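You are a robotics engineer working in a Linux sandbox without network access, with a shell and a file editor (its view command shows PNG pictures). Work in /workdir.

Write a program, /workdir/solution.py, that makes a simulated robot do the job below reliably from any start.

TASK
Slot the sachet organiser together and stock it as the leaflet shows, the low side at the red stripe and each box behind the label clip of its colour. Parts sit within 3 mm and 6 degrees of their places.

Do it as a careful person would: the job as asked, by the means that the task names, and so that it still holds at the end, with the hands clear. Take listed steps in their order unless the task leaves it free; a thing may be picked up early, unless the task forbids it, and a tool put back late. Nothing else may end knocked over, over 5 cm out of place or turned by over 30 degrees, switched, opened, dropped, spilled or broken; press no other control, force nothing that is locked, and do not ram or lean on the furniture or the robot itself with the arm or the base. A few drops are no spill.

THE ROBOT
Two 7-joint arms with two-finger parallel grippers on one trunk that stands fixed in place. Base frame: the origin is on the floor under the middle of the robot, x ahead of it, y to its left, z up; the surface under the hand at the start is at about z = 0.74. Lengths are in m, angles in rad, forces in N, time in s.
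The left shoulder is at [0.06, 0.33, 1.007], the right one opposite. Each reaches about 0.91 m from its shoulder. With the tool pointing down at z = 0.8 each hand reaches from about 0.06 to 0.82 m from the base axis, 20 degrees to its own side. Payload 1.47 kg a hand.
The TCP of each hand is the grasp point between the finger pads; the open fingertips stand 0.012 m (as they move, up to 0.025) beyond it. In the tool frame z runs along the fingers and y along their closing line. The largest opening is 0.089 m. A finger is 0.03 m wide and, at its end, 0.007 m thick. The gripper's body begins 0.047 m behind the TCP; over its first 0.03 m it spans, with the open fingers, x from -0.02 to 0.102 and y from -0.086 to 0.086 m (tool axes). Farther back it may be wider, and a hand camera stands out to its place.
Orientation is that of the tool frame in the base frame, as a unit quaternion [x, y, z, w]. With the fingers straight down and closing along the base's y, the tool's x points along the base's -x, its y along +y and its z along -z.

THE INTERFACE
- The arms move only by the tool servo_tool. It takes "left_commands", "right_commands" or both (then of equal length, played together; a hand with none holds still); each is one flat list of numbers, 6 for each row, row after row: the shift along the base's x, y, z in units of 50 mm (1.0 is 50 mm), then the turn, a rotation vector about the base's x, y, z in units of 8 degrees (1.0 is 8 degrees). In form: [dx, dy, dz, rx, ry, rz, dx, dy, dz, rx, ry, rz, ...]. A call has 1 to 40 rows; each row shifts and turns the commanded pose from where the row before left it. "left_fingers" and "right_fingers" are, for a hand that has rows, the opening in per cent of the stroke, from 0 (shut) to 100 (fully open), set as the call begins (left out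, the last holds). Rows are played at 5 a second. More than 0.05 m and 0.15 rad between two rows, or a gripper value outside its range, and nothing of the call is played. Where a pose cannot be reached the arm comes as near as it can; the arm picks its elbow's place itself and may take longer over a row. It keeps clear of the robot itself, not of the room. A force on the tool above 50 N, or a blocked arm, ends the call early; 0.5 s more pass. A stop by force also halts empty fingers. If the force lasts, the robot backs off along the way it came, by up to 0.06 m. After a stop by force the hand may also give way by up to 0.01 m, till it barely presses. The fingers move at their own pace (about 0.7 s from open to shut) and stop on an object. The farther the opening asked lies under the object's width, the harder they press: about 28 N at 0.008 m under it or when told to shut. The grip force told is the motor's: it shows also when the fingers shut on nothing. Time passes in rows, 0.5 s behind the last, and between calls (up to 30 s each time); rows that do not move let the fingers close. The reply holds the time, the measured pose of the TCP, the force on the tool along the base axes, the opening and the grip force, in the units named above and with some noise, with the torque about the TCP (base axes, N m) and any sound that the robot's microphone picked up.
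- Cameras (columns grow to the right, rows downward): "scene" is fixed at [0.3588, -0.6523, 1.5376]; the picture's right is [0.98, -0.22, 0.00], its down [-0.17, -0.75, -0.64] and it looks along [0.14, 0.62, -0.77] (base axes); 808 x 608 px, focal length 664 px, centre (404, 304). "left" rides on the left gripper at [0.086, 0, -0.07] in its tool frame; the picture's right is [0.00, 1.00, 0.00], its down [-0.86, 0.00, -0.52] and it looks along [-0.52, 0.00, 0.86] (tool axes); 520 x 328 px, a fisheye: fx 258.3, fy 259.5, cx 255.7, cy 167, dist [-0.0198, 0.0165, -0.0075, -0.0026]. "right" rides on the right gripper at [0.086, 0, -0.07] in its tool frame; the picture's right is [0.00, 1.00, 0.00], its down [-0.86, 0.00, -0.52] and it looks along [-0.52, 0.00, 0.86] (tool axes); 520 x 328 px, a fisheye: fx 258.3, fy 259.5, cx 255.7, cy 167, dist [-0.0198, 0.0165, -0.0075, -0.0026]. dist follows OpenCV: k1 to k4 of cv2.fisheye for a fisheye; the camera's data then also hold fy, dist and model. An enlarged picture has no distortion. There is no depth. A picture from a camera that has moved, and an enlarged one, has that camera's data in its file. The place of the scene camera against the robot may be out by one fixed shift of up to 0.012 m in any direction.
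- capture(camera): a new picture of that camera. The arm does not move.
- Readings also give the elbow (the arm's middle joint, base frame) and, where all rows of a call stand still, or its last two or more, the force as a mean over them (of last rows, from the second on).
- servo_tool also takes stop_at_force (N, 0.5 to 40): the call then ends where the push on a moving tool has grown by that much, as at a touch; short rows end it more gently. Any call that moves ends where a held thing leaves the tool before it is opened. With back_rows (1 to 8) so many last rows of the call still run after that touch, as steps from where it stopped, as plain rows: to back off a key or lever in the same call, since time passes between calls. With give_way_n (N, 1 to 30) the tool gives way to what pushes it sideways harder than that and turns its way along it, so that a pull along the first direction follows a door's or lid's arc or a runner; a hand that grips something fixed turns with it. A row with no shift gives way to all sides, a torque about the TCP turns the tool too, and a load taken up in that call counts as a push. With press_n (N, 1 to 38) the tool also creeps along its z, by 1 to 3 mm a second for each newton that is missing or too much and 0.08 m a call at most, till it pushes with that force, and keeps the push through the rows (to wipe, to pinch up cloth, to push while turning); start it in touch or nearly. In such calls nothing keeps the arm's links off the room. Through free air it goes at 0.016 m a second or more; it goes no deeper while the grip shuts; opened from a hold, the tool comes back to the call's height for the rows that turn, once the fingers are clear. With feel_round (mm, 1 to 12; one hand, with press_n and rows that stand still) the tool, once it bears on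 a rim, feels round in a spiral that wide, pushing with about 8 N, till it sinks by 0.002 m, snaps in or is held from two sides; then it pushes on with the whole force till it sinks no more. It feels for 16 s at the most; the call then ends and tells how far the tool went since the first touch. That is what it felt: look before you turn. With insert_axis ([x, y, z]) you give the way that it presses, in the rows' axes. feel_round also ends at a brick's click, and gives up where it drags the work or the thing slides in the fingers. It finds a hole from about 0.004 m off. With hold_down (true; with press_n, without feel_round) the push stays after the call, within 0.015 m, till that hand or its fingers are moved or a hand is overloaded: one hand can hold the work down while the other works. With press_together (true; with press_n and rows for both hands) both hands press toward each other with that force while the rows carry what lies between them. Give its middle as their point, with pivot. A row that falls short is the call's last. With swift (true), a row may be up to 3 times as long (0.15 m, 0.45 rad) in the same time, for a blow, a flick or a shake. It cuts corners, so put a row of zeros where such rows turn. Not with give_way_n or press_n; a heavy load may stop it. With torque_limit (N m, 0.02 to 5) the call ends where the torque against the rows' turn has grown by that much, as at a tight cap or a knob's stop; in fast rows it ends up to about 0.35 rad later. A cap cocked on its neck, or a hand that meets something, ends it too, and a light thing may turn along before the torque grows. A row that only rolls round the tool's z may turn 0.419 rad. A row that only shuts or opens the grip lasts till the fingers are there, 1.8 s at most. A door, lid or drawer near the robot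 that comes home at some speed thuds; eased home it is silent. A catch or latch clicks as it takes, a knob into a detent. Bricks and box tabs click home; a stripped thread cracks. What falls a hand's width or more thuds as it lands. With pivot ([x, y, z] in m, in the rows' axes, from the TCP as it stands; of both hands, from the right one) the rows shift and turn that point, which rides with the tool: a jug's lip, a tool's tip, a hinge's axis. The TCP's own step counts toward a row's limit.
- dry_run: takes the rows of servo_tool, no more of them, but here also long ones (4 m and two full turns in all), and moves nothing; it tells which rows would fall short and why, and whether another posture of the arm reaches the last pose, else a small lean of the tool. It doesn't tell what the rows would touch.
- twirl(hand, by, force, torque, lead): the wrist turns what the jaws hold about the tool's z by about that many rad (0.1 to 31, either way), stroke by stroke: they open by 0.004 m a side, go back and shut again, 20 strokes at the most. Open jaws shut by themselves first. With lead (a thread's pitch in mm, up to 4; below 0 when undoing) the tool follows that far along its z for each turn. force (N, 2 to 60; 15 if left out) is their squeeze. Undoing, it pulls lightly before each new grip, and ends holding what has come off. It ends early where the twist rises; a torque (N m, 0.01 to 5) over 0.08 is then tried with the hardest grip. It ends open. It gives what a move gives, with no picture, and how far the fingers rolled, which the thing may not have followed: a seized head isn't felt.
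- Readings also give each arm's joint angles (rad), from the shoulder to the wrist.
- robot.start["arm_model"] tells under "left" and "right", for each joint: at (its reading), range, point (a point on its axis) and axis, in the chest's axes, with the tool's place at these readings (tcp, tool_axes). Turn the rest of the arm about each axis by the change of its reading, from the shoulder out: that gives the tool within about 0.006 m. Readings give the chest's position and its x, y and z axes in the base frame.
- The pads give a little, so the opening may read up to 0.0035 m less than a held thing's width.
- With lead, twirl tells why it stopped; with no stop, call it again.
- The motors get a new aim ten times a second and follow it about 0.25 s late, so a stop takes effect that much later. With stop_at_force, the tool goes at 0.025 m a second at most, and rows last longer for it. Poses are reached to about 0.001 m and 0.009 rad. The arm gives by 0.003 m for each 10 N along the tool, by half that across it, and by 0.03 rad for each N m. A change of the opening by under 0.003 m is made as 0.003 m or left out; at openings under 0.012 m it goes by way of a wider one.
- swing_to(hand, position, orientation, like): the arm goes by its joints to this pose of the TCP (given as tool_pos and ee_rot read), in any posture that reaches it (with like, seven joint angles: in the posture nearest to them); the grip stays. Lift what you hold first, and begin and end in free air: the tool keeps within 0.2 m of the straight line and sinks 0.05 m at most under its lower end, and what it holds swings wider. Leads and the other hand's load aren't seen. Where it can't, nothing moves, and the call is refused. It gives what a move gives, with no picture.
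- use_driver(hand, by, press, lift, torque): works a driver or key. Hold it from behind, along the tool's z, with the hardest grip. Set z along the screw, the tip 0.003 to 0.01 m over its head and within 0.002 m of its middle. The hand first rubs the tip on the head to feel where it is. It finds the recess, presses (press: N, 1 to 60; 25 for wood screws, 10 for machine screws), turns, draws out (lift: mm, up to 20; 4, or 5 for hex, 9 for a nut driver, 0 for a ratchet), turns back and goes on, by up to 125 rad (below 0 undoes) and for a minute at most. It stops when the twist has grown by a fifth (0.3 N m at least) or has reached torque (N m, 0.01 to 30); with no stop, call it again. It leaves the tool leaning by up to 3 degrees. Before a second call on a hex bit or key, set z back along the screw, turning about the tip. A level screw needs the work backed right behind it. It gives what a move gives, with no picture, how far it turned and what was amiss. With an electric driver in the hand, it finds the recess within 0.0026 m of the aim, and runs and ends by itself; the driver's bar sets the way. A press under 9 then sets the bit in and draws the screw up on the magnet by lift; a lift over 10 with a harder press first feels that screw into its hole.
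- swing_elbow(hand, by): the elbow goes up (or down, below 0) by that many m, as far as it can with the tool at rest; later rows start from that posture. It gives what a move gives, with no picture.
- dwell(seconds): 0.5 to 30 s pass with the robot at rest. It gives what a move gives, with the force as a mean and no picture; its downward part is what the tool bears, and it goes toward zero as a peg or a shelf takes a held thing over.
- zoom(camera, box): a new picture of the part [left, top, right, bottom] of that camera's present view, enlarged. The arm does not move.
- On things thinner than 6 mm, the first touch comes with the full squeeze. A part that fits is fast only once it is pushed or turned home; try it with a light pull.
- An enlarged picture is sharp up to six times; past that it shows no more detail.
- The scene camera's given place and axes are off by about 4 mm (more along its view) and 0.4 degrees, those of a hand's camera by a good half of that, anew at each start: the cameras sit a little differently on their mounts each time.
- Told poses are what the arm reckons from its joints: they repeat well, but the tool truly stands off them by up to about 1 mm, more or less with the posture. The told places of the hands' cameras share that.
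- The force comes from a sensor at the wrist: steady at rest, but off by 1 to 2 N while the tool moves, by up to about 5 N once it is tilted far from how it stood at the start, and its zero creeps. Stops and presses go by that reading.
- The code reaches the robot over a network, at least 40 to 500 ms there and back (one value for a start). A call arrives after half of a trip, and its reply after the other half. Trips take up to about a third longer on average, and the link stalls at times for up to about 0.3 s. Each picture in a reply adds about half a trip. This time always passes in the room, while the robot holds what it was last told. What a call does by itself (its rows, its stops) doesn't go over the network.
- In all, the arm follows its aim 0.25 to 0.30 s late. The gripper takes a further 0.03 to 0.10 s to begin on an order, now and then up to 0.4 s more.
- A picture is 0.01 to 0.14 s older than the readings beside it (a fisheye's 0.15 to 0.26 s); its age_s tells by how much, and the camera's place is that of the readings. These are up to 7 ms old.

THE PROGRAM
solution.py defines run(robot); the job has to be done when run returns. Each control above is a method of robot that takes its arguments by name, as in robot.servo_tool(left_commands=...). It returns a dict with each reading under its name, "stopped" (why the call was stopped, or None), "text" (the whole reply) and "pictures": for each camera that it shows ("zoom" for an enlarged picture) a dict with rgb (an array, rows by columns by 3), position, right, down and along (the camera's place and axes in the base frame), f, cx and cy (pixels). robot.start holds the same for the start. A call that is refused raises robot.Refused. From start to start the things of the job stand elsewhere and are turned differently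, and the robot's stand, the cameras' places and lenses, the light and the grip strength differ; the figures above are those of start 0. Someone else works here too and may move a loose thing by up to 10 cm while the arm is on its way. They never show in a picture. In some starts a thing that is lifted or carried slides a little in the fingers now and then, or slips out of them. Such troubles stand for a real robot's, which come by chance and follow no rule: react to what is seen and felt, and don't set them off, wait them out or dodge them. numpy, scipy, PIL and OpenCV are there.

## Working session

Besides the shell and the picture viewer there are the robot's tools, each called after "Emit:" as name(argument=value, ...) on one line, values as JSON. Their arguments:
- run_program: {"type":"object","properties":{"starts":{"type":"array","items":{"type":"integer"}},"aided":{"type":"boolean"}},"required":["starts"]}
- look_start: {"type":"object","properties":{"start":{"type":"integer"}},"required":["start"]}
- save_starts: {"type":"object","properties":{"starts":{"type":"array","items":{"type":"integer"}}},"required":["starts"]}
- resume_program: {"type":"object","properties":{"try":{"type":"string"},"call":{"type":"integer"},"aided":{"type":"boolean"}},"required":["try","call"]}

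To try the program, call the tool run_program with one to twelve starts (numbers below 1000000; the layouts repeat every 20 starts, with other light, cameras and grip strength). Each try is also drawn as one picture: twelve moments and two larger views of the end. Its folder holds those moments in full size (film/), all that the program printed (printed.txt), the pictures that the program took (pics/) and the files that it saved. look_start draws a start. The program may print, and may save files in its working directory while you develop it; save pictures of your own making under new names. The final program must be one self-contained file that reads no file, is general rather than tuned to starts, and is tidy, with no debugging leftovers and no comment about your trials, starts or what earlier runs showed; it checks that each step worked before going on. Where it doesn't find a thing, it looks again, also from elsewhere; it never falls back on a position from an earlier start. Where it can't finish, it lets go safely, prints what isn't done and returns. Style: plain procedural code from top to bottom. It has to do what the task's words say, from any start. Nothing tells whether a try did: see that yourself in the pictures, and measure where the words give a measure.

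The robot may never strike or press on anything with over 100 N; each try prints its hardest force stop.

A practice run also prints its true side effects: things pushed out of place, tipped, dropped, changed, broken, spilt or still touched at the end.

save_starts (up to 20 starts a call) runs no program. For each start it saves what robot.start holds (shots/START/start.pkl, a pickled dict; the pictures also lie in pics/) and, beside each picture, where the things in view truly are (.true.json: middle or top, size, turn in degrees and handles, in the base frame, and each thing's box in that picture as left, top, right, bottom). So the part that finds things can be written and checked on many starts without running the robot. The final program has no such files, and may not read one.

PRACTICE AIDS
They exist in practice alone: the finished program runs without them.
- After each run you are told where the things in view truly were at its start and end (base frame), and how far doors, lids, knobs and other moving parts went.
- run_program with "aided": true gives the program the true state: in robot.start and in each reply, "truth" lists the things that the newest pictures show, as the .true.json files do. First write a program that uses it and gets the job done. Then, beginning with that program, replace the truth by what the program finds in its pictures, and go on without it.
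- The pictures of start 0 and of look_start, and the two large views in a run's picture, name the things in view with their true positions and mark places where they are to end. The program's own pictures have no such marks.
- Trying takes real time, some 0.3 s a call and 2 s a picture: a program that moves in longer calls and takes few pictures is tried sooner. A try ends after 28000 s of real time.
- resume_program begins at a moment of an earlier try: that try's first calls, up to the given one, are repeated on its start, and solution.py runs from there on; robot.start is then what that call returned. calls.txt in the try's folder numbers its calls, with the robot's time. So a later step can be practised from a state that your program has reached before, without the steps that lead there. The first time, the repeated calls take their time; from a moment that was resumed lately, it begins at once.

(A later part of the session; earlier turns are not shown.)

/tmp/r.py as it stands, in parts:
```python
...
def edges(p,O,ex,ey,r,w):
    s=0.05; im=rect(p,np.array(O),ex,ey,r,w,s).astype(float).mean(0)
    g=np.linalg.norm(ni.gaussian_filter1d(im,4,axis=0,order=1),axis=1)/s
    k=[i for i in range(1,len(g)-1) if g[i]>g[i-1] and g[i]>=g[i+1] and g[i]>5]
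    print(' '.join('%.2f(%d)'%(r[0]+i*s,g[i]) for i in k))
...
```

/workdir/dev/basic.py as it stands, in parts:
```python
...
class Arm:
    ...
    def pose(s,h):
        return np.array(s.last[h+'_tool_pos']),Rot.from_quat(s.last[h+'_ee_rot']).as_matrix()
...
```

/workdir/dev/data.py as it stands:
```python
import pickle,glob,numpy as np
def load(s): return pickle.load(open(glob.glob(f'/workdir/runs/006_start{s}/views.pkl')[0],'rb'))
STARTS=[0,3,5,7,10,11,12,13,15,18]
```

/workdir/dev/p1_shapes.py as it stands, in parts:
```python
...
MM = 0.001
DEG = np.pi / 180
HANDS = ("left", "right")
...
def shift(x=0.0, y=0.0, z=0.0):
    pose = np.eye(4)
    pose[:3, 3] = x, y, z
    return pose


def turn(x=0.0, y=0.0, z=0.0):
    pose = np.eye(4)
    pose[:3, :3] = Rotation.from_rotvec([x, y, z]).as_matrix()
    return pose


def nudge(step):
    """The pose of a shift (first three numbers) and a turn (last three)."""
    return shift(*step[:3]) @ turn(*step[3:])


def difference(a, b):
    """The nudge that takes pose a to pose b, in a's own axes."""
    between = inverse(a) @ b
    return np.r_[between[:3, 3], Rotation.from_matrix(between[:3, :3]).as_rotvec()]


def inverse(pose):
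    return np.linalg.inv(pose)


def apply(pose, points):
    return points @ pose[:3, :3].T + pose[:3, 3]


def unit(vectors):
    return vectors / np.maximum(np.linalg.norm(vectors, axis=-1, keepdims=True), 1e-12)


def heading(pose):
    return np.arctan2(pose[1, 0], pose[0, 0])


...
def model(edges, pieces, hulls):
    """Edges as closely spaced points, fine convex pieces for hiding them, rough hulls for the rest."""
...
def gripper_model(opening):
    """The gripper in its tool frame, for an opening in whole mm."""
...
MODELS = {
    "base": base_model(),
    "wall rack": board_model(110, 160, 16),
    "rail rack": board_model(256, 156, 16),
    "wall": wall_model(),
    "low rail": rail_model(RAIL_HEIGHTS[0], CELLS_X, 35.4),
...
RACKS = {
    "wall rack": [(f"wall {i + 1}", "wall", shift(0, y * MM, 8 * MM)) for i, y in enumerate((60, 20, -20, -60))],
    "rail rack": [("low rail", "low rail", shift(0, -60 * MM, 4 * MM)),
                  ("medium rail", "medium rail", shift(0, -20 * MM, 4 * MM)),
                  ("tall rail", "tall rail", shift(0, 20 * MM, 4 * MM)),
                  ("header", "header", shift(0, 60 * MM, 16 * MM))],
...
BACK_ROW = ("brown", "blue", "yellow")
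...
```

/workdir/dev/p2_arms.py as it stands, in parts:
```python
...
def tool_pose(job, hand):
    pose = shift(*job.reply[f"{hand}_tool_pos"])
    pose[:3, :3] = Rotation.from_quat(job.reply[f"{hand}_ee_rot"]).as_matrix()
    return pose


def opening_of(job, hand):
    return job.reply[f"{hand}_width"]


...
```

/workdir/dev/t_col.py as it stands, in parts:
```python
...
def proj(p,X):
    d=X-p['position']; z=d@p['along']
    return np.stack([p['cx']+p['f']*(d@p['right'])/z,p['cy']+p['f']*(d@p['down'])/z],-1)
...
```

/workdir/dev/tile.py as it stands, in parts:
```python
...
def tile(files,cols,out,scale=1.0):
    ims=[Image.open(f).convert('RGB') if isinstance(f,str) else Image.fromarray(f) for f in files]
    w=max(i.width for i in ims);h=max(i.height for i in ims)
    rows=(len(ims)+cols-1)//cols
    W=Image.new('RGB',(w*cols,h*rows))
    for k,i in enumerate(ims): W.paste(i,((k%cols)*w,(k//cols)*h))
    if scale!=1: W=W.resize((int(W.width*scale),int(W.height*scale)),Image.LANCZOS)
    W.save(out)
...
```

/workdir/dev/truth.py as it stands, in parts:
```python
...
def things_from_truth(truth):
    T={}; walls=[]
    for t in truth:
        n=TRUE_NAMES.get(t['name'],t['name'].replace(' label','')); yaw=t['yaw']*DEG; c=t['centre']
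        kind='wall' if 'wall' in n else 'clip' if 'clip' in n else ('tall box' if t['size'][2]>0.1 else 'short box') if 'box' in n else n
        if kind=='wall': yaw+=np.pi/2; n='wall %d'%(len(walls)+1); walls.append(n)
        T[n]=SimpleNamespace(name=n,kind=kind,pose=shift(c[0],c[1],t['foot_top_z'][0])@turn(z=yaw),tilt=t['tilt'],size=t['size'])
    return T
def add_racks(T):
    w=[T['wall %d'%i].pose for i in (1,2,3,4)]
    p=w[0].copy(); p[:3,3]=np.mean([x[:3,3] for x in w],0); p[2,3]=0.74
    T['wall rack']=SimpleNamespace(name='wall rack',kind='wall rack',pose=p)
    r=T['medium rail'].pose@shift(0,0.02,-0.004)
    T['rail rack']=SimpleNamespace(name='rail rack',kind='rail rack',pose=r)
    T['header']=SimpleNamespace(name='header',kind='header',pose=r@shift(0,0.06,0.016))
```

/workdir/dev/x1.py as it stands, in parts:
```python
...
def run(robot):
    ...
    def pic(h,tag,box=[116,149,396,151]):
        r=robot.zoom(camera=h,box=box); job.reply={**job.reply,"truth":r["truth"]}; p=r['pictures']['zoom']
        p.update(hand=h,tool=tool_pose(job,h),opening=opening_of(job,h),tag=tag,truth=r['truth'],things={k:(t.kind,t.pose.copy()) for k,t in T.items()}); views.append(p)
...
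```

View /workdir/pics/t.png

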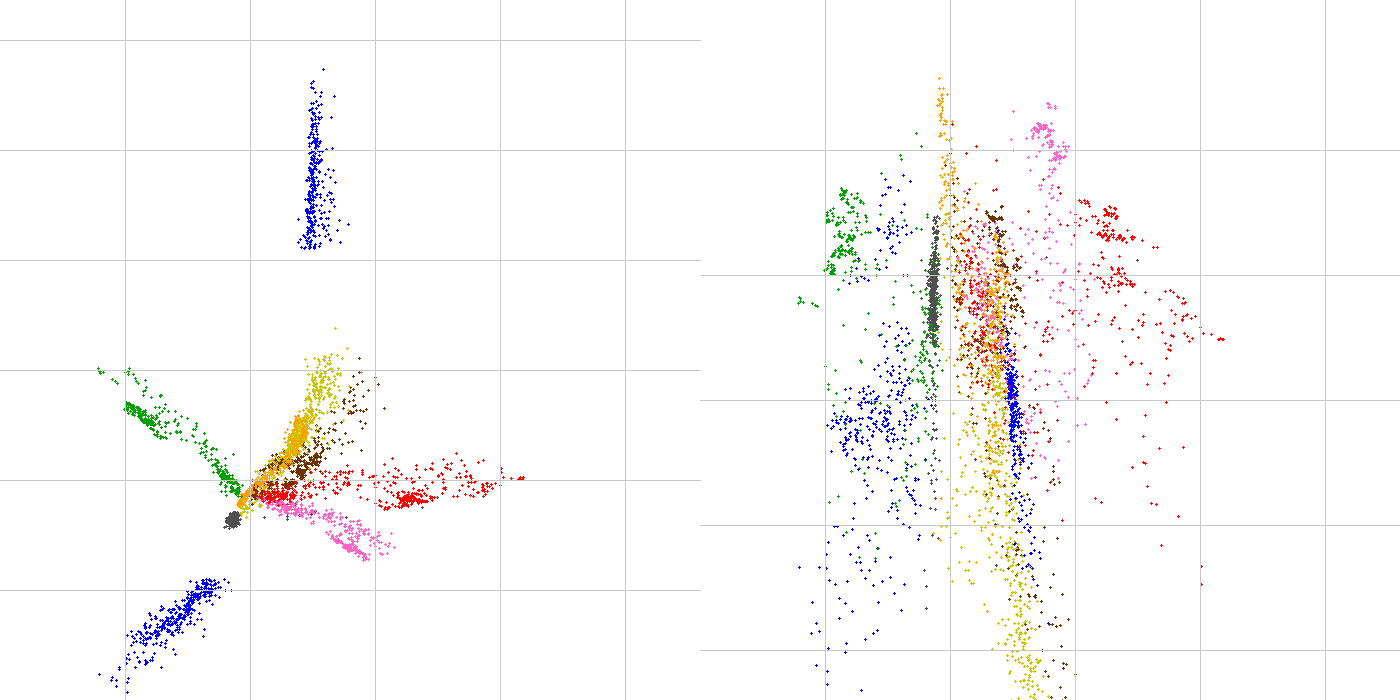

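```bash
cd /workdir; cat > dev/p4_vision.py <<'E'


# ---------------------------------------------------------------- pictures

AHEAD = (106, 154, 406, 156)
FINGERS = (106, 200, 406, 202)


def as_view(hand, picture, tool, opening):
    told = np.eye(4)
    told[:3] = np.column_stack([picture[key] for key in ("right", "down", "along", "position")])
    smooth = cv2.GaussianBlur(picture["rgb"].astype(np.float32), (0, 0), 0.9)
    slopes = [cv2.Sobel(smooth, -1, dx, 1 - dx) / 8 for dx in (1, 0)]
    grain = np.median(np.linalg.norm(slopes[0], axis=2))
    return SimpleNamespace(
        hand=hand, told=told, f=picture["f"], centre=np.array([picture["cx"], picture["cy"]]) - 0.5,
        smooth=smooth, slopes=slopes, faint=3 * grain + 0.015 * cv2.blur(smooth.mean(2), (9, 9)),
        gripper=SimpleNamespace(pose=tool, model=gripper_model(round(opening / MM))))


def take_view(job, hand, box=AHEAD):
    picture = job.robot.zoom(camera=hand, box=list(box))["pictures"]["zoom"]
    return as_view(hand, picture, tool_pose(job, hand), opening_of(job, hand))


def camera_of(job, view):
    return view.told @ job.mounts[view.hand]


def project(job, view, points):
    local = apply(inverse(camera_of(job, view)), points)
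    return view.centre + view.f * local[..., :2] / np.maximum(local[..., 2:], 5 * MM)


def sample(image, pixels):
    return cv2.remap(image, pixels.astype(np.float32), None, cv2.INTER_LINEAR)


def in_sight(job, view, points, things):
    """Which points lie inside the picture with neither a thing nor the gripper before them."""
    eye, pixels = camera_of(job, view)[:3, 3], project(job, view, points)
    seen = np.all((pixels > 3) & (pixels < np.array(view.faint.shape[::-1]) - 4), 1)
    for thing in [view.gripper, *things]:
        local, planes = inverse(thing.pose), thing.model.pieces
        start = apply(local, eye)
        outside = planes[..., :3] @ start + planes[..., 3] + (-MM if thing is view.gripper else 0.1 * MM)
        rate = np.tensordot(apply(local, points[seen]) - start, planes[..., :3], (1, 2)) + 1e-12
        enter = np.where(rate < 0, -outside / rate, -np.inf).max(2)
        leave = np.where(rate > 0, -outside / rate, np.inf).min(2)
        seen[seen] = ~np.any((enter > 0) & (enter < np.minimum(leave, 1)), 1)
    return seen


def silhouette(job, view, things, grow=0):
    mask = np.zeros(view.faint.shape, np.uint8)
    for thing in things:
        for corners in apply(thing.pose, thing.model.corners).reshape(-1, 8, 3):
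            if apply(inverse(camera_of(job, view)), corners)[:, 2].min() > 5 * MM:
                cv2.fillConvexPoly(mask, cv2.convexHull(project(job, view, corners).round().astype(np.int32)), 1)
    return cv2.dilate(mask, np.ones((2 * grow + 1,) * 2, np.uint8)) > 0


# ---------------------------------------------------------------- finding things by colour

# Ranges of hue (degrees) and the least saturation, in logarithmic colour ratios.
COLOURS = {"pink": (-45, -4, 0.17), "red": (-4, 21, 0.22), "brown": (21, 50, 0.2), "wood": (47, 66, 0.25),
           "yellow": (66, 95, 0.5), "green": (110, 160, 0.17), "blue": (-145, -95, 0.22)}
TABLE_TINT = np.array([0.05, 0.13])
CELL = 2.5 * MM
GRID = np.stack(np.meshgrid(np.arange(0.12, 1.0, CELL), np.arange(-0.85, 0.85, CELL)), -1)


def colour_ratios(view):
    return -np.diff(np.log(view.smooth + 4), axis=2)


def colour_cast(views):
    """The tint of a camera, judged from the table that fills most of these views."""
    return np.median([colour_ratios(view)[view.smooth[..., 0] > np.median(view.smooth[..., 0])][:10 ** 5]
                      for view in views], (0, 1)) - TABLE_TINT


def colour_mask(job, view, colour):
    a, b = np.moveaxis(colour_ratios(view) - job.casts[view.hand], 2, 0)
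    if colour == "grey":
        return (np.abs(a) < 0.12) & (b > -0.25) & (b < 0.04)
    low, high, least = COLOURS[colour]
    hue = np.arctan2(b, a) / DEG
    return (hue > low) & (hue <= high) & (np.hypot(a, b) > least)


def footprints(job, views, colour, heights, known):
    """For each cell of the table, how much of the colour the views show over it at all the heights."""
    counts = np.zeros((len(heights), *GRID.shape))
    for view in views:
        free = ~silhouette(job, view, [view.gripper, *known], 2)
        layers = np.dstack([colour_mask(job, view, colour) & free, free]).astype(np.float32)
        for count, height in zip(counts, heights):
            count += sample(layers, project(job, view, np.insert(GRID, 2, job.table + height, 2)))
    return (counts[..., 0] / np.maximum(counts[..., 1], 1)).min(0).astype(np.float32)


def best_places(job, maps, size, yaws, count=3):
    """The poses at which rectangles (middle, size) best cover the colour of their maps, with a score."""
    half = int(np.hypot(*size) / 2 / CELL) + 6
    cells = np.stack(np.meshgrid(*[np.arange(-half, half + 1) * CELL] * 2), -1)
    scores = np.zeros((len(yaws), *GRID.shape[:2]), np.float32)
    for score, yaw in zip(scores, yaws):
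        for cover, middle, sides in maps:
            beyond = (np.abs(cells @ turn(z=yaw)[:2, :2] - middle) - np.array(sides) / 2).max(2)
            inner, ring = np.clip(0.5 - beyond / CELL, 0, 1), (beyond > CELL / 2) & (beyond < 4 * CELL)
            score += cv2.filter2D(cover, -1, inner / inner.sum() - ring / ring.sum()) / len(maps)
    best, places = scores.max(0), []
    for _ in range(count):
        cell = np.unravel_index(best.argmax(), best.shape)
        places.append((best[cell], shift(*GRID[cell], job.table) @ turn(z=yaws[scores[:, cell[0], cell[1]].argmax()])))
        best[np.linalg.norm(GRID - GRID[cell], axis=2) < max(size) / 2] = 0
    return places


# ---------------------------------------------------------------- fitting models to edges

def edge_profiles(job, view, members, others, reach):
    """For the members' visible edge points: the picture's edges along each normal, within the reach."""
    points = np.concatenate([apply(thing.pose, thing.model.points) for thing in members])
    directions = np.concatenate([thing.model.directions @ thing.pose[:3, :3].T for thing in members])
    seen = in_sight(job, view, points, members + others)
    points, directions = points[seen], directions[seen]
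    if len(points) < 4:
        return None
    pixels = project(job, view, points)
    rates = np.stack([project(job, view, points + 1e-4 * axis) - pixels for axis in np.eye(3)], 2) / 1e-4
    along = np.einsum("nij,nj->ni", rates, directions)
    tangents = unit(along)
    normals = tangents[:, ::-1] * (1, -1)
    pull = np.einsum("ni,nij->nj", normals, rates)
    scale = np.linalg.norm(pull, axis=1)
    half = int(min(reach * scale.max(), 120)) + 3
    line = pixels[:, None] + normals[:, None] * np.arange(-half, half + 1)[:, None]
    slopes = np.mean([[sample(slope, line + side * tangents[:, None]) for slope in view.slopes]
                      for side in (-1.5, 0, 1.5)], 0)
    across, lengthwise = (np.linalg.norm(np.einsum("inmc,ni->nmc", slopes, way), axis=2)
                          for way in (normals, tangents))
    before, after = np.roll(across, 1, 1), np.roll(across, -1, 1)
    strength = np.maximum(across - lengthwise, 0) ** 2 * (across > before) * (across >= after)
    strength = strength / (strength + sample(view.faint, line) ** 2 + 1e-6)
    vertex = np.clip((after - before) / np.maximum(4 * across - 2 * before - 2 * after, 1e-6), -0.5, 0.5)
    return SimpleNamespace(view=view, points=points, pull=pull, scale=scale, strength=strength,
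                           offsets=np.arange(-half, half + 1) + vertex, weight=np.linalg.norm(along, axis=1) / scale)


def motion(profile, frame):
    """How many pixels each edge point moves along its normal for a nudge in the given frame."""
    lever = np.cross(profile.points - frame[:3, 3], profile.pull)
    return np.hstack([profile.pull @ frame[:3, :3], lever @ frame[:3, :3]])


def best_nudge(profiles, frame, spread, radius):
    """Tries all nudges within the spread, a millimetre or so apart, for the one that lies on most edges."""
    steps = np.repeat([1.2 * MM, min(1.2 * MM / radius, 4 * DEG)], 3)
    trials = np.array(list(product(*[np.arange(-n, n + 1) for n in (spread / steps).astype(int)]))) * steps
    scores = -0.01 * (np.sum((trials / (spread + 1e-9)) ** 2, 1))
    total = sum(profile.weight.sum() for profile in profiles)
    stride = int(total / 500) + 1
    for profile in profiles:
        width = 2 * int(0.6 * MM * np.median(profile.scale) + 0.5) + 1
        near = cv2.blur(cv2.dilate(profile.strength, np.ones((1, width))), (3, 1))
        near[:, [0, -1]] = 0
        for row, rate, weight in zip(near[::stride], motion(profile, frame)[::stride], profile.weight[::stride]):
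            scores += row.take((trials @ rate + len(row) / 2).astype(int), mode="clip") * weight * stride / total
    return trials[scores.argmax()]


def matches(profile, expected, tolerance):
    """The offset of the best edge near the expected one for each point, and a weight for it."""
    pixels = np.maximum(tolerance * profile.scale, 1.0)[:, None]
    merit = profile.strength * np.exp(-0.5 * ((profile.offsets - expected[:, None]) / pixels) ** 2)
    best = np.arange(len(merit)), merit.argmax(1)
    return profile.offsets[best], merit[best] * profile.weight


def settle(profiles, rates, prior):
    """Least squares on the nearest edges: the nudge, and the share of the points that lie on one."""
    step = np.zeros(len(prior))
    for tolerance in np.array([1, 1, 0.7, 0.7, 0.5, 0.5, 0.4, 0.4]) * MM:
        offsets, weights = np.hstack([matches(p, rate @ step, tolerance) for p, rate in zip(profiles, rates)])
        scaled = np.vstack(rates) * prior
        step = prior * np.linalg.solve((scaled.T * weights) @ scaled + 4 * np.eye(len(prior)),
                                       scaled.T @ (weights * offsets))
    return step, weights.sum() / sum(profile.weight.sum() for profile in profiles)


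def fit(job, views, members, others, spread, frame=None):
    """The move within the spread that lays the members on the views' edges, and how well they lie there."""
    frame = members[0].pose if frame is None else frame
    radius = max(np.linalg.norm(apply(inverse(frame) @ m.pose, m.model.corners), axis=1).max() for m in members)
    change, support = np.eye(4), 0.0
    for reach in (np.linalg.norm(spread[:3]) + radius * spread[3:].max(), 3 * MM, 2 * MM):
        moved = [SimpleNamespace(pose=change @ member.pose, model=member.model) for member in members]
        profiles = [p for p in (edge_profiles(job, view, moved, others, reach) for view in views) if p]
        if not profiles:
            return change, 0.0
        here = change @ frame
        if reach > 3 * MM:
            step = best_nudge(profiles, here, spread, radius)
        else:
            step, support = settle(profiles, [motion(profile, here) for profile in profiles], spread)
        change = here @ nudge(step) @ inverse(frame)
    return change, support


def level(distance, degrees):
    """The spread of a thing that can only slide and turn on its support."""
    return np.array([distance * MM, distance * MM, 0, 0, 0, degrees * DEG])
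E
cat > dev/vis.py <<'E'
import sys,time,pickle; sys.path.insert(0,'/workdir/dev')
from data import *; from tile import tile
def PARTS(*n): return ''.join(open(f'/workdir/dev/{p}.py').read() for p in n)
exec(PARTS('p1_shapes','p2_arms','p3_plans','p4_vision','truth'))
def mk(v): 
    w=as_view(v['hand'],v,v['tool'],v['opening']); w.tag=v['tag']; w.rgb=v['rgb']; return w
def newjob(): return SimpleNamespace(mounts={h:np.eye(4) for h in HANDS},casts={},table=0.74,things={},hand='left')
def draw(job,view,members,others=(),k=1,img=None,c=(0,255,0),gain=1.3):
    if img is None: img=cv2.resize(np.clip(view.rgb*gain,0,255).astype(np.uint8),None,fx=k,fy=k,interpolation=cv2.INTER_CUBIC)
    P=np.concatenate([apply(t.pose,t.model.points) for t in members]); P=P[in_sight(job,view,P,list(members)+list(others))]
    for u in (project(job,view,P)+0.5)*k: img[int(u[1]),int(u[0])]=c
    return img
E
cat > dev/t_find.py <<'E'
exec(open('/workdir/dev/vis.py').read())
ims=[]
for s in STARTS:
    d=load(s); T=things_from_truth(d['start']['truth']); add_racks(T); job=newjob(); t0=time.time()
    V=[mk(v) for v in d['views'] if v['tag']=='survey']
    for h in HANDS: job.casts[h]=colour_cast([v for v in V if v.hand==h])
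    known=[]; out=[]
    def thing(kind,pose): return SimpleNamespace(kind=kind,model=MODELS[kind],pose=pose)
    def err(n,p,sym=180):
        if n not in T: return ''
        e=difference(T[n].pose,p); return '(%.0f,%.0f)'%(np.hypot(*e[:2])/MM,((heading(p)-heading(T[n].pose))/DEG+sym/2)%sym-sym/2)
    f=lambda c,h: footprints(job,V,c,h,known)
    pl=best_places(job,[(f('grey',[0.014]),(0,0),(0.25,0.16)),(f('red',[0.014]),(0,-0.075),(0.2,0.006))],(0.25,0.16),np.arange(0,360,3)*DEG)
    ch,sup=fit(job,V,[thing('base',pl[0][1])],[],level(10,5)); known.append(thing('base',ch@pl[0][1]))
    out.append('base %.2f/%.2f %s s%.2f%s'%(pl[0][0],pl[1][0],err('base',pl[0][1],360),sup,err('base',known[-1].pose,360)))
    for n,size in (('rail rack',(0.256,0.156)),('wall rack',(0.11,0.16))):
        pl=best_places(job,[(f('wood',[0.016]),(0,0),size)],size,np.arange(0,180,6)*DEG); r=[]
        for p in (pl[0][1],pl[0][1]@turn(z=np.pi)):
            g=[thing(n,p)]+[thing(k,p@q) for _,k,q in RACKS[n]]
            ch,sup=fit(job,V,g,known,level(20,12)); r.append((sup,ch,g))
        r.sort(key=lambda x:-x[0]); sup,ch,g=r[0]
        for t in g: t.pose=ch@t.pose
        known+=g
        out.append('%s %.2f/%.2f %s s%.2f/%.2f%s'%(n[:4],pl[0][0],pl[1][0],err(n,pl[0][1],90),sup,r[1][0],err(n,g[1].pose@inverse(RACKS[n][0][2]) if n=='rail rack' else g[0].pose@turn(z=0),360)))
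    print(s,' | '.join(out)); out=[]
    for kind,size in (('box',(0.056,0.04)),('clip',(0.034,0.012))):
        for c in ('yellow','blue','green','red','pink','brown'):
            k=kind if kind=='clip' else 'tall box' if c in BACK_ROW else 'short box'; H=MODELS[k].corners[:,2].max()
            pl=best_places(job,[(f(c,[0.002,H*0.9]),(0,0),size)],size,np.arange(0,180,10)*DEG); p=pl[0][1]
            ch,sup=fit(job,V,[thing(k,p)],known,level(6,12)); known.append(thing(k,ch@p)); n=c+' '+kind
            out.append('%s %.2f/%.2f%s s%.2f%s'%(c[:2],pl[0][0],pl[1][0],err(n,p),sup,err(n,ch@p)))
        print('   ',' | '.join(out)); out=[]
    print('   %.1fs'%(time.time()-t0))
    if s in (3,12): ims+=[draw(job,V[i],known) for i in (1,0,2)]
tile(ims,3,'pics/t.png')
E
python3 dev/t_find.py
```

```text
0 base 0.80/0.30 (3,-1) s0.54(6,0) | rail 0.37/0.33 (571,-28) s0.09/0.09(580,152) | wall 0.38/0.37 (577,27) s0.13/0.12(593,-148)
    ye 0.41/0.20 s0.52 | bl 0.45/0.19 s0.66 | gr 0.64/0.44(420,77) s0.18(425,77) | re 0.14/0.11(6,-82) s0.32(4,-87) | pi 0.07/0.06(1,-1) s0.68(1,2) | br 0.36/0.16(4,7) s0.53(5,0)
    ye 0.68/0.31 s0.42 | bl 0.69/0.31 s0.59 | gr 0.80/0.77(656,-87) s0.42(661,-78) | re 0.83/0.37(6,-1) s0.51(6,3) | pi 0.75/0.35(1,1) s0.60(0,-0) | br 0.62/0.28(2,-4) s0.52(1,0)
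   8.0s
3 base 0.91/0.33 (2,-0) s0.59(3,-0) | rail 0.56/0.36 (2,1) s0.57/0.48(1,1) | wall 0.50/0.23 (4,-2) s0.57/0.32(2,-0)
    ye 0.52/0.17 s0.59 | bl 0.50/0.15 s0.73 | gr 0.62/0.60(404,73) s0.15(407,82) | re 0.19/0.14(17,-58) s0.23(14,-59) | pi 0.62/0.23(8,1) s0.66(3,1) | br 0.35/0.17(4,5) s0.64(1,1)
    ye 0.85/0.30 s0.78 | bl 0.63/0.29 s0.50 | gr 0.85/0.71(2,-5) s0.62(2,0) | re 0.83/0.79(197,35) s0.52(197,40) | pi 0.62/0.23(3,3) s0.46(5,-1) | br 0.65/0.26(1,-4) s0.58(4,-1)
   8.0s
5 base 0.90/0.34 (2,0) s0.64(3,-0) | rail 0.59/0.39 (3,-0) s0.66/0.42(3,0) | wall 0.64/0.29 (3,-1) s0.51/0.31(2,-1)
    ye 0.46/0.16 s0.62 | bl 0.59/0.19 s0.73 | gr 0.57/0.56(437,87) s0.19(438,87) | re 0.69/0.21(2,-4) s0.66(4,-0) | pi 0.12/0.08(6,2) s0.63(2,1) | br 0.50/0.18(4,-1) s0.68(5,0)
    ye 0.72/0.32 s0.60 | bl 0.60/0.22 s0.67 | gr 0.85/0.72(5,5) s0.71(3,0) | re 0.74/0.37(5,2) s0.53(4,-0) | pi 0.49/0.23(6,1) s0.54(3,2) | br 0.58/0.25(5,-2) s0.58(3,5)
   8.3s
7 base 0.85/0.28 (2,-1) s0.56(4,-1) | rail 0.55/0.35 (5,0) s0.61/0.38(4,0) | wall 0.63/0.29 (3,3) s0.54/0.30(2,0)
    ye 0.45/0.27 s0.60 | bl 0.46/0.23 s0.68 | gr 0.68/0.57(444,21) s0.22(441,20) | re 0.10/0.10(168,28) s0.14(167,26) | pi 0.14/0.13(40,24) s0.19(40,15) | br 0.31/0.11(2,1) s0.76(1,0)
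    ye 0.79/0.30 s0.54 | bl 0.63/0.26 s0.52 | gr 0.75/0.61(4,5) s0.63(1,-0) | re 0.78/0.53(198,-40) s0.49(197,-38) | pi 0.76/0.40(80,83) s0.44(82,86) | br 0.73/0.59(1,-8) s0.71(1,-1)
   8.2s
10 base 0.90/0.31 (2,0) s0.53(5,0) | rail 0.36/0.36 (587,-11) s0.10/0.09(578,167) | wall 0.42/0.41 (542,12) s0.15/0.11(541,-164)
    ye 0.44/0.23 s0.63 | bl 0.36/0.14 s0.72 | gr 0.72/0.51(408,-80) s0.19(411,-80) | re 0.39/0.20(3,6) s0.69(2,0) | pi 0.46/0.23(3,4) s0.64(3,3) | br 0.41/0.22(3,0) s0.60(3,2)
    ye 0.78/0.39 s0.68 | bl 0.76/0.34 s0.71 | gr 0.78/0.70(4,-8) s0.56(2,-1) | re 0.71/0.29(4,7) s0.57(4,1) | pi 0.68/0.37(1,4) s0.53(3,1) | br 0.69/0.30(4,1) s0.50(4,-1)
   8.2s
11 base 0.89/0.32 (2,-1) s0.58(2,0) | rail 0.41/0.39 (637,-45) s0.12/0.12(646,45) | wall 0.47/0.45 (567,42) s0.14/0.13(568,134)
    ye 0.32/0.13 s0.54 | bl 0.49/0.21 s0.76 | gr 0.75/0.56(398,84) s0.18(398,83) | re 0.33/0.18(3,1) s0.79(2,1) | pi 0.17/0.08(6,2) s0.67(2,1) | br 0.45/0.14(3,4) s0.89(2,1)
    ye 0.74/0.31 s0.50 | bl 0.58/0.31 s0.56 | gr 0.78/0.77(3,-1) s0.41(2,-9) | re 0.86/0.36(3,-2) s0.73(3,1) | pi 0.71/0.29(2,-4) s0.66(2,0) | br 0.66/0.29(4,5) s0.47(3,0)
   8.0s
12 base 0.56/0.21 (3,1) s0.44(5,1) | rail 0.38/0.32 (608,20) s0.08/0.08(608,-157) | wall 0.39/0.37 (559,-26) s0.14/0.12(557,154)
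    ye 0.42/0.15 s0.63 | bl 0.61/0.19 s0.82 | gr 0.66/0.43(411,2) s0.20(413,2) | re 0.14/0.11(1,2) s0.57(2,1) | pi 0.43/0.12(11,2) s0.71(3,0) | br 0.31/0.15(4,0) s0.60(2,1)
    ye 0.73/0.28 s0.53 | bl 0.69/0.32 s0.45 | gr 0.81/0.70(764,-86) s0.41(766,-87) | re 0.72/0.32(2,0) s0.68(6,0) | pi 0.68/0.29(4,1) s0.65(3,1) | br 0.68/0.32(1,11) s0.47(2,-0)
   8.2s
13 base 0.86/0.31 (3,1) s0.60(3,-0) | rail 0.55/0.34 (1,0) s0.72/0.40(2,0) | wall 0.48/0.23 (3,-3) s0.58/0.34(1,-0)
    ye 0.50/0.22 s0.60 | bl 0.35/0.13 s0.54 | gr 0.29/0.18(456,-76) s0.19(453,85) | re 0.27/0.11(10,4) s0.70(2,1) | pi 0.05/0.04(9,19) s0.33(8,22) | br 0.35/0.13(2,-2) s0.60(2,-4)
    ye 0.75/0.27 s0.56 | bl 0.44/0.20 s0.68 | gr 0.86/0.74(2,-4) s0.78(2,-0) | re 0.81/0.34(1,7) s0.42(1,8) | pi 0.55/0.24(3,-2) s0.54(2,0) | br 0.72/0.35(0,-3) s0.73(2,1)
   7.9s
15 base 0.86/0.29 (3,0) s0.45(3,0) | rail 0.50/0.39 (2,1) s0.55/0.41(2,-0) | wall 0.66/0.28 (4,2) s0.50/0.31(3,1)
    ye 0.36/0.23 s0.64 | bl 0.41/0.13 s0.68 | gr 0.54/0.54(640,31) s0.03(644,33) | re 0.14/0.09(8,-3) s0.68(2,-1) | pi 0.15/0.10(14,2) s0.39(4,11) | br 0.44/0.17(2,2) s0.51(3,-1)
    ye 0.66/0.24 s0.44 | bl 0.52/0.23 s0.47 | gr 0.68/0.62(4,2) s0.43(3,2) | re 0.62/0.28(6,2) s0.59(3,2) | pi 0.70/0.27(4,-3) s0.51(4,-0) | br 0.61/0.27(6,-6) s0.54(4,1)
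   8.0s
18 base 0.91/0.31 (5,0) s0.73(5,0) | rail 0.49/0.42 (3,-3) s0.65/0.45(4,-0) | wall 0.67/0.34 (8,1) s0.65/0.35(5,1)
    ye 0.49/0.29 s0.66 | bl 0.51/0.17 s0.68 | gr 0.60/0.53(524,78) s0.02(524,79) | re 0.31/0.22(14,-4) s0.70(7,1) | pi 0.17/0.14(16,-7) s0.30(10,-18) | br 0.60/0.21(4,0) s0.76(6,1)
    ye 0.79/0.32 s0.72 | bl 0.55/0.26 s0.58 | gr 0.81/0.68(5,-1) s0.61(6,-0) | re 0.79/0.34(6,-3) s0.67(5,-0) | pi 0.72/0.54(7,6) s0.68(3,0) | br 0.73/0.34(5,5) s0.58(6,3)
   8.2s
```

View /workdir/pics/t.png

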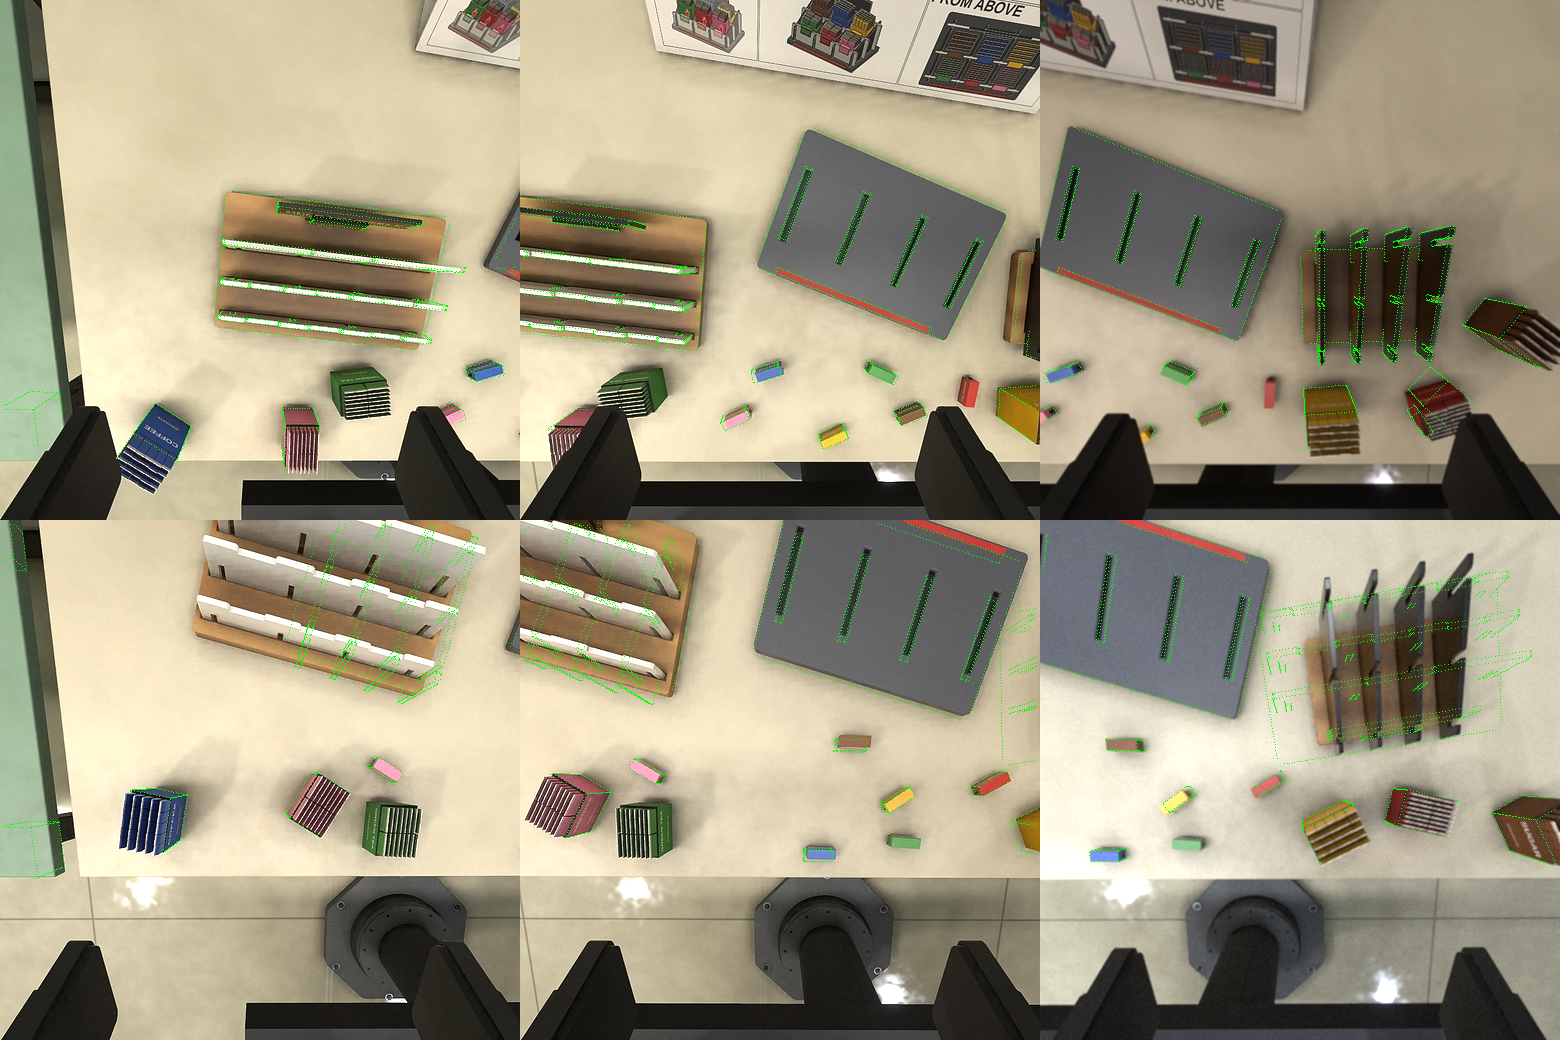

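```bash
cd /workdir; cat >> dev/p4_vision.py <<'E'


def calibrate(job, hand, views, base, others):
    """Finds how a hand's camera really sits from its views of the base; tells how well they then agree."""
    prior = np.array([8 * MM, 8 * MM, 1 * MM, 0, 0, 3 * DEG] + [3 * MM] * 3 + [0.4 * DEG] * 3)
    rates, offsets = [], []
    for view in views:
        change, support = fit(job, [view], [base], others, level(10, 3) + (0, 0, 5 * MM, 0, 0, 0))
        profile = edge_profiles(job, view, [SimpleNamespace(pose=change @ base.pose, model=base.model)], others, 2 * MM)
        if support > 0.3:
            rate = np.hstack([motion(profile, change @ base.pose), -motion(profile, camera_of(job, view))])
            profile.offsets += (rate[:, :6] @ difference(base.pose, change @ base.pose))[:, None]
            rates.append(rate), offsets.append(profile)
E
python3 - <<'E'
s=open('/workdir/dev/p4_vision.py').read()
s=s[:s.index('def calibrate')]+'''def calibrate(job, hand, views, base, others):
    """Finds how a hand's camera really sits from its views of the base; tells how well they then agree."""
    prior = np.array([8 * MM, 8 * MM, 1 * MM, 0, 0, 3 * DEG] + [3 * MM] * 3 + [0.4 * DEG] * 3)
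    loose = np.array([10 * MM, 10 * MM, 4 * MM, 0, 0, 3 * DEG])
    apart = [fit(job, [view], [base], others, loose)[0] @ base.pose for view in views]
    for _ in range(3):
        profiles, rates, expected = [], [], []
        for view, pose in zip(views, apart or [base.pose] * len(views)):
            profile = edge_profiles(job, view, [base], others, 14 * MM if apart else 2 * MM)
            if profile:
                profiles.append(profile)
                rates.append(np.hstack([motion(profile, base.pose), -motion(profile, camera_of(job, view))]))
                expected.append(rates[-1][:, :6] @ difference(base.pose, pose))
        step, support = settle(profiles, rates, prior, expected)
        base.pose, job.mounts[hand], apart = base.pose @ nudge(step[:6]), job.mounts[hand] @ nudge(step[6:]), None
    return support
'''
s=s.replace('''def settle(profiles, rates, prior):
    """Least squares on the nearest edges: the nudge, and the share of the points that lie on one."""
    step = np.zeros(len(prior))
    for tolerance in np.array([1, 1, 0.7, 0.7, 0.5, 0.5, 0.4, 0.4]) * MM:
        offsets, weights = np.hstack([matches(p, rate @ step, tolerance) for p, rate in zip(profiles, rates)])
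        scaled = np.vstack(rates) * prior
        step = prior * np.linalg.solve((scaled.T * weights) @ scaled + 4 * np.eye(len(prior)),
                                       scaled.T @ (weights * offsets))
''','''def settle(profiles, rates, prior, expected=None):
    """Least squares on the nearest edges: the nudge, and the share of the points that lie on one."""
    expected = expected or [np.zeros(len(rate)) for rate in rates]
    scaled = np.vstack(rates) * prior
    for tolerance in np.array([1, 1, 0.7, 0.7, 0.5, 0.5, 0.4, 0.4]) * MM:
        offsets, weights = np.hstack([matches(*pair, tolerance) for pair in zip(profiles, expected)])
        step = prior * np.linalg.solve((scaled.T * weights) @ scaled + 4 * np.eye(len(prior)),
                                       scaled.T @ (weights * offsets))
        expected = [rate @ step for rate in rates]
''')
open('/workdir/dev/p4_vision.py','w').write(s)
E
cat > dev/t_cal.py <<'E'
exec(open('/workdir/dev/vis.py').read())
np.set_printoptions(precision=1,suppress=True,linewidth=200)
ims=[]
for s in STARTS:
    d=load(s); T=things_from_truth(d['start']['truth']); job=newjob(); t0=time.time()
    V=[mk(v) for v in d['views']]
    for h in HANDS:
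        base=SimpleNamespace(pose=T['base'].pose.copy(),model=MODELS['base'])
        vs=[v for v in V if v.hand==h and (v.tag=='cal')][:3]+[[v for v in V if v.hand==h][0]]
        sup=calibrate(job,h,vs,base,[])
        e=difference(T['base'].pose,base.pose); m=difference(np.eye(4),job.mounts[h])
        per=[]
        for v in vs+[v for v in V if v.hand==h][-2:]:
            ch,su=fit(job,[v],[base],[],level(4,2)); q=difference(base.pose,ch@base.pose); per.append('%.1f,%.1f,%.2f'%(q[0]/MM,q[1]/MM,q[5]/DEG))
        print(s,h[0],'sup %.2f'%sup,(base.pose[:3,3]-T['base'].pose[:3,3])/MM,'%.2f'%(e[5]/DEG),'mount',m[:3]/MM,np.round(m[3:]/DEG*10),' '.join(per))
        if s==3 and h=='left': ims=[draw(job,v,[base],k=2)[100:900,100:900] for v in vs[:2]]
tile(ims,2,'pics/t.png')
E
python3 dev/t_cal.py
```

```text
0 l sup 0.73 [ 1.3  1.  -3.1] 0.50 mount [-0.4 -1.6  5.3] [-0.  0. -0.] -0.0,0.0,0.01 0.0,0.0,0.01 -0.0,-0.0,-0.03 0.2,-0.0,-0.01 1.2,-0.3,0.11 1.4,-0.2,0.06
0 r sup 0.69 [ 1.1 -0.5  2.4] 0.05 mount [-2.5  3.3 -2.4] [-2.  0.  0.] -0.0,0.0,-0.01 0.1,-0.1,0.04 0.1,0.1,-0.01 -0.1,-0.1,-0.10 -1.7,-0.7,0.05 -1.5,-0.8,-0.00
3 l sup 0.75 [-0.5 -0.1 -1. ] 0.35 mount [-1.1  1.1 -3.9] [-2.  3. -3.] -0.1,-0.1,0.03 0.0,-0.1,0.00 0.1,0.1,0.00 -0.1,0.1,-0.12 -0.5,0.6,0.09 -0.6,0.5,0.09
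3 r sup 0.67 [ 0.2 -0.2 -2.2] -0.21 mount [0.6 0.8 3.9] [-1. -0. -0.] 0.1,0.0,-0.00 -0.1,0.0,-0.04 0.0,-0.1,0.04 0.0,0.3,-0.01 1.1,0.2,0.10 0.9,0.3,-0.08
5 l sup 0.72 [-0.5 -0.8 -0.5] 0.38 mount [-1.  -0.9  1.6] [ 1.  1. -5.] -0.0,-0.0,-0.06 -0.0,-0.0,0.08 0.0,-0.0,-0.00 0.1,0.1,-0.04 0.6,-0.5,0.09 0.7,-0.7,0.10
5 r sup 0.75 [-1.5 -0.2  1.1] 0.11 mount [0.9 0.7 0.1] [ 3.  2. -2.] 0.2,0.1,0.06 -0.2,0.1,0.05 0.0,-0.2,-0.09 0.0,0.2,0.01 -0.0,-0.7,0.00 -0.1,-0.7,-0.06
7 l sup 0.73 [ 0.   0.2 -0.6] -0.53 mount [ 1.3 -0.4  2. ] [5. 2. 2.] -0.0,-0.1,0.03 0.1,-0.0,0.06 -0.0,0.2,-0.05 -0.1,-0.1,-0.16 -0.4,0.4,0.10 -0.5,0.2,0.08
7 r sup 0.67 [-0.   0.5  0.5] -0.83 mount [ 1.9  1.3 -1. ] [ 1. -2.  3.] -0.0,-0.0,0.06 0.0,0.0,-0.00 -0.0,0.0,-0.01 0.0,-0.0,-0.12 0.2,-0.6,0.12 0.3,-0.6,0.06
10 l sup 0.73 [0.7 1.4 2.1] 0.51 mount [-0.6  1.1  1.7] [-2.  0. -6.] -0.0,-0.0,0.00 -0.0,-0.0,0.02 0.0,0.0,-0.01 0.0,0.1,-0.04 -0.2,1.4,0.09 -0.1,1.3,0.06
10 r sup 0.69 [0.8 1.2 0.7] -0.21 mount [-1.5 -1.8  3.4] [-3. -1.  3.] 0.2,0.1,0.02 -0.2,0.0,0.00 0.1,-0.4,-0.05 0.1,0.3,-0.03 -0.3,0.2,0.09 -0.2,0.4,0.06
11 l sup 0.72 [ 0.4 -0.6  0.1] 0.33 mount [-1.8  0.8  0.3] [-1.  1.  0.] 0.0,0.0,0.03 -0.0,0.0,0.06 0.0,-0.0,-0.13 0.0,0.2,-0.01 0.1,-0.2,0.03 0.3,-0.1,0.03
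11 r sup 0.72 [-1.   1.2  2.1] 0.49 mount [-1.5  0.3 -1.6] [ 1. -1. -0.] 0.0,0.0,0.11 0.1,-0.0,-0.20 -0.1,0.0,0.11 -0.1,-0.2,-0.09 1.5,-0.5,0.01 1.4,-0.7,-0.01
12 l sup 0.75 [-0.3 -0.9  0.8] 0.40 mount [-1.3  0.4  4.1] [-0. -1. -0.] -0.0,0.0,0.01 0.1,-0.1,0.01 0.0,0.1,0.01 -0.1,-0.1,-0.07 0.4,-0.9,0.06 -0.2,-0.7,0.00
12 r sup 0.69 [0.4 0.1 1. ] 0.18 mount [ 0.8 -3.1 -1.6] [-1. -2.  3.] -0.0,-0.0,-0.01 0.1,-0.0,0.01 -0.0,0.1,0.03 -0.1,-0.0,0.00 -0.1,-0.6,0.10 -0.1,-0.7,0.06
13 l sup 0.72 [0.5 0.3 1. ] -0.01 mount [ 1.7 -0.4 -3.5] [-1.  0. -1.] 0.1,-0.0,-0.02 0.0,0.0,-0.01 -0.1,0.0,0.02 -0.0,-0.2,0.05 0.1,0.6,0.02 -0.0,0.7,0.01
13 r sup 0.71 [ 1.1 -0.1  0.3] -0.27 mount [-4.2  1.3 -0.9] [-1.  4.  2.] 0.1,0.1,-0.03 -0.2,-0.0,0.10 0.1,-0.2,0.01 -0.2,0.3,-0.21 -0.2,-0.4,0.11 -0.2,-0.5,0.06
15 l sup 0.63 [-0.7 -1.8  0.8] 0.13 mount [-1.5  3.  -1.7] [ 0.  1. -1.] -0.1,-0.1,-0.07 0.4,-0.0,0.10 -0.0,0.4,-0.01 -0.2,0.2,-0.09 0.5,1.3,0.05 0.4,1.2,-0.01
15 r sup 0.69 [-0.1 -0.3 -0.4] 0.64 mount [-0.4 -1.1  1.5] [ 3.  1. -2.] 0.0,0.0,-0.03 -0.0,-0.1,-0.02 0.0,-0.0,0.06 -0.1,0.1,-0.02 -0.6,1.1,0.09 -0.8,1.0,0.05
18 l sup 0.71 [-0.1  0.5 -0.7] 0.32 mount [-1.3  0.7  3.7] [ 1. -3. -2.] 0.0,0.1,0.04 -0.1,0.0,0.03 0.0,-0.2,-0.05 0.2,0.3,-0.07 0.7,0.2,0.09 0.6,0.1,0.06
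18 r sup 0.74 [0.1 0.1 1. ] 0.78 mount [-3.1  0.3 -1.8] [-0. -1. -3.] 0.0,-0.1,0.02 0.0,0.2,-0.00 -0.1,-0.0,-0.03 0.1,0.1,0.11 -0.1,-0.6,0.06 -0.1,-0.6,0.03
```

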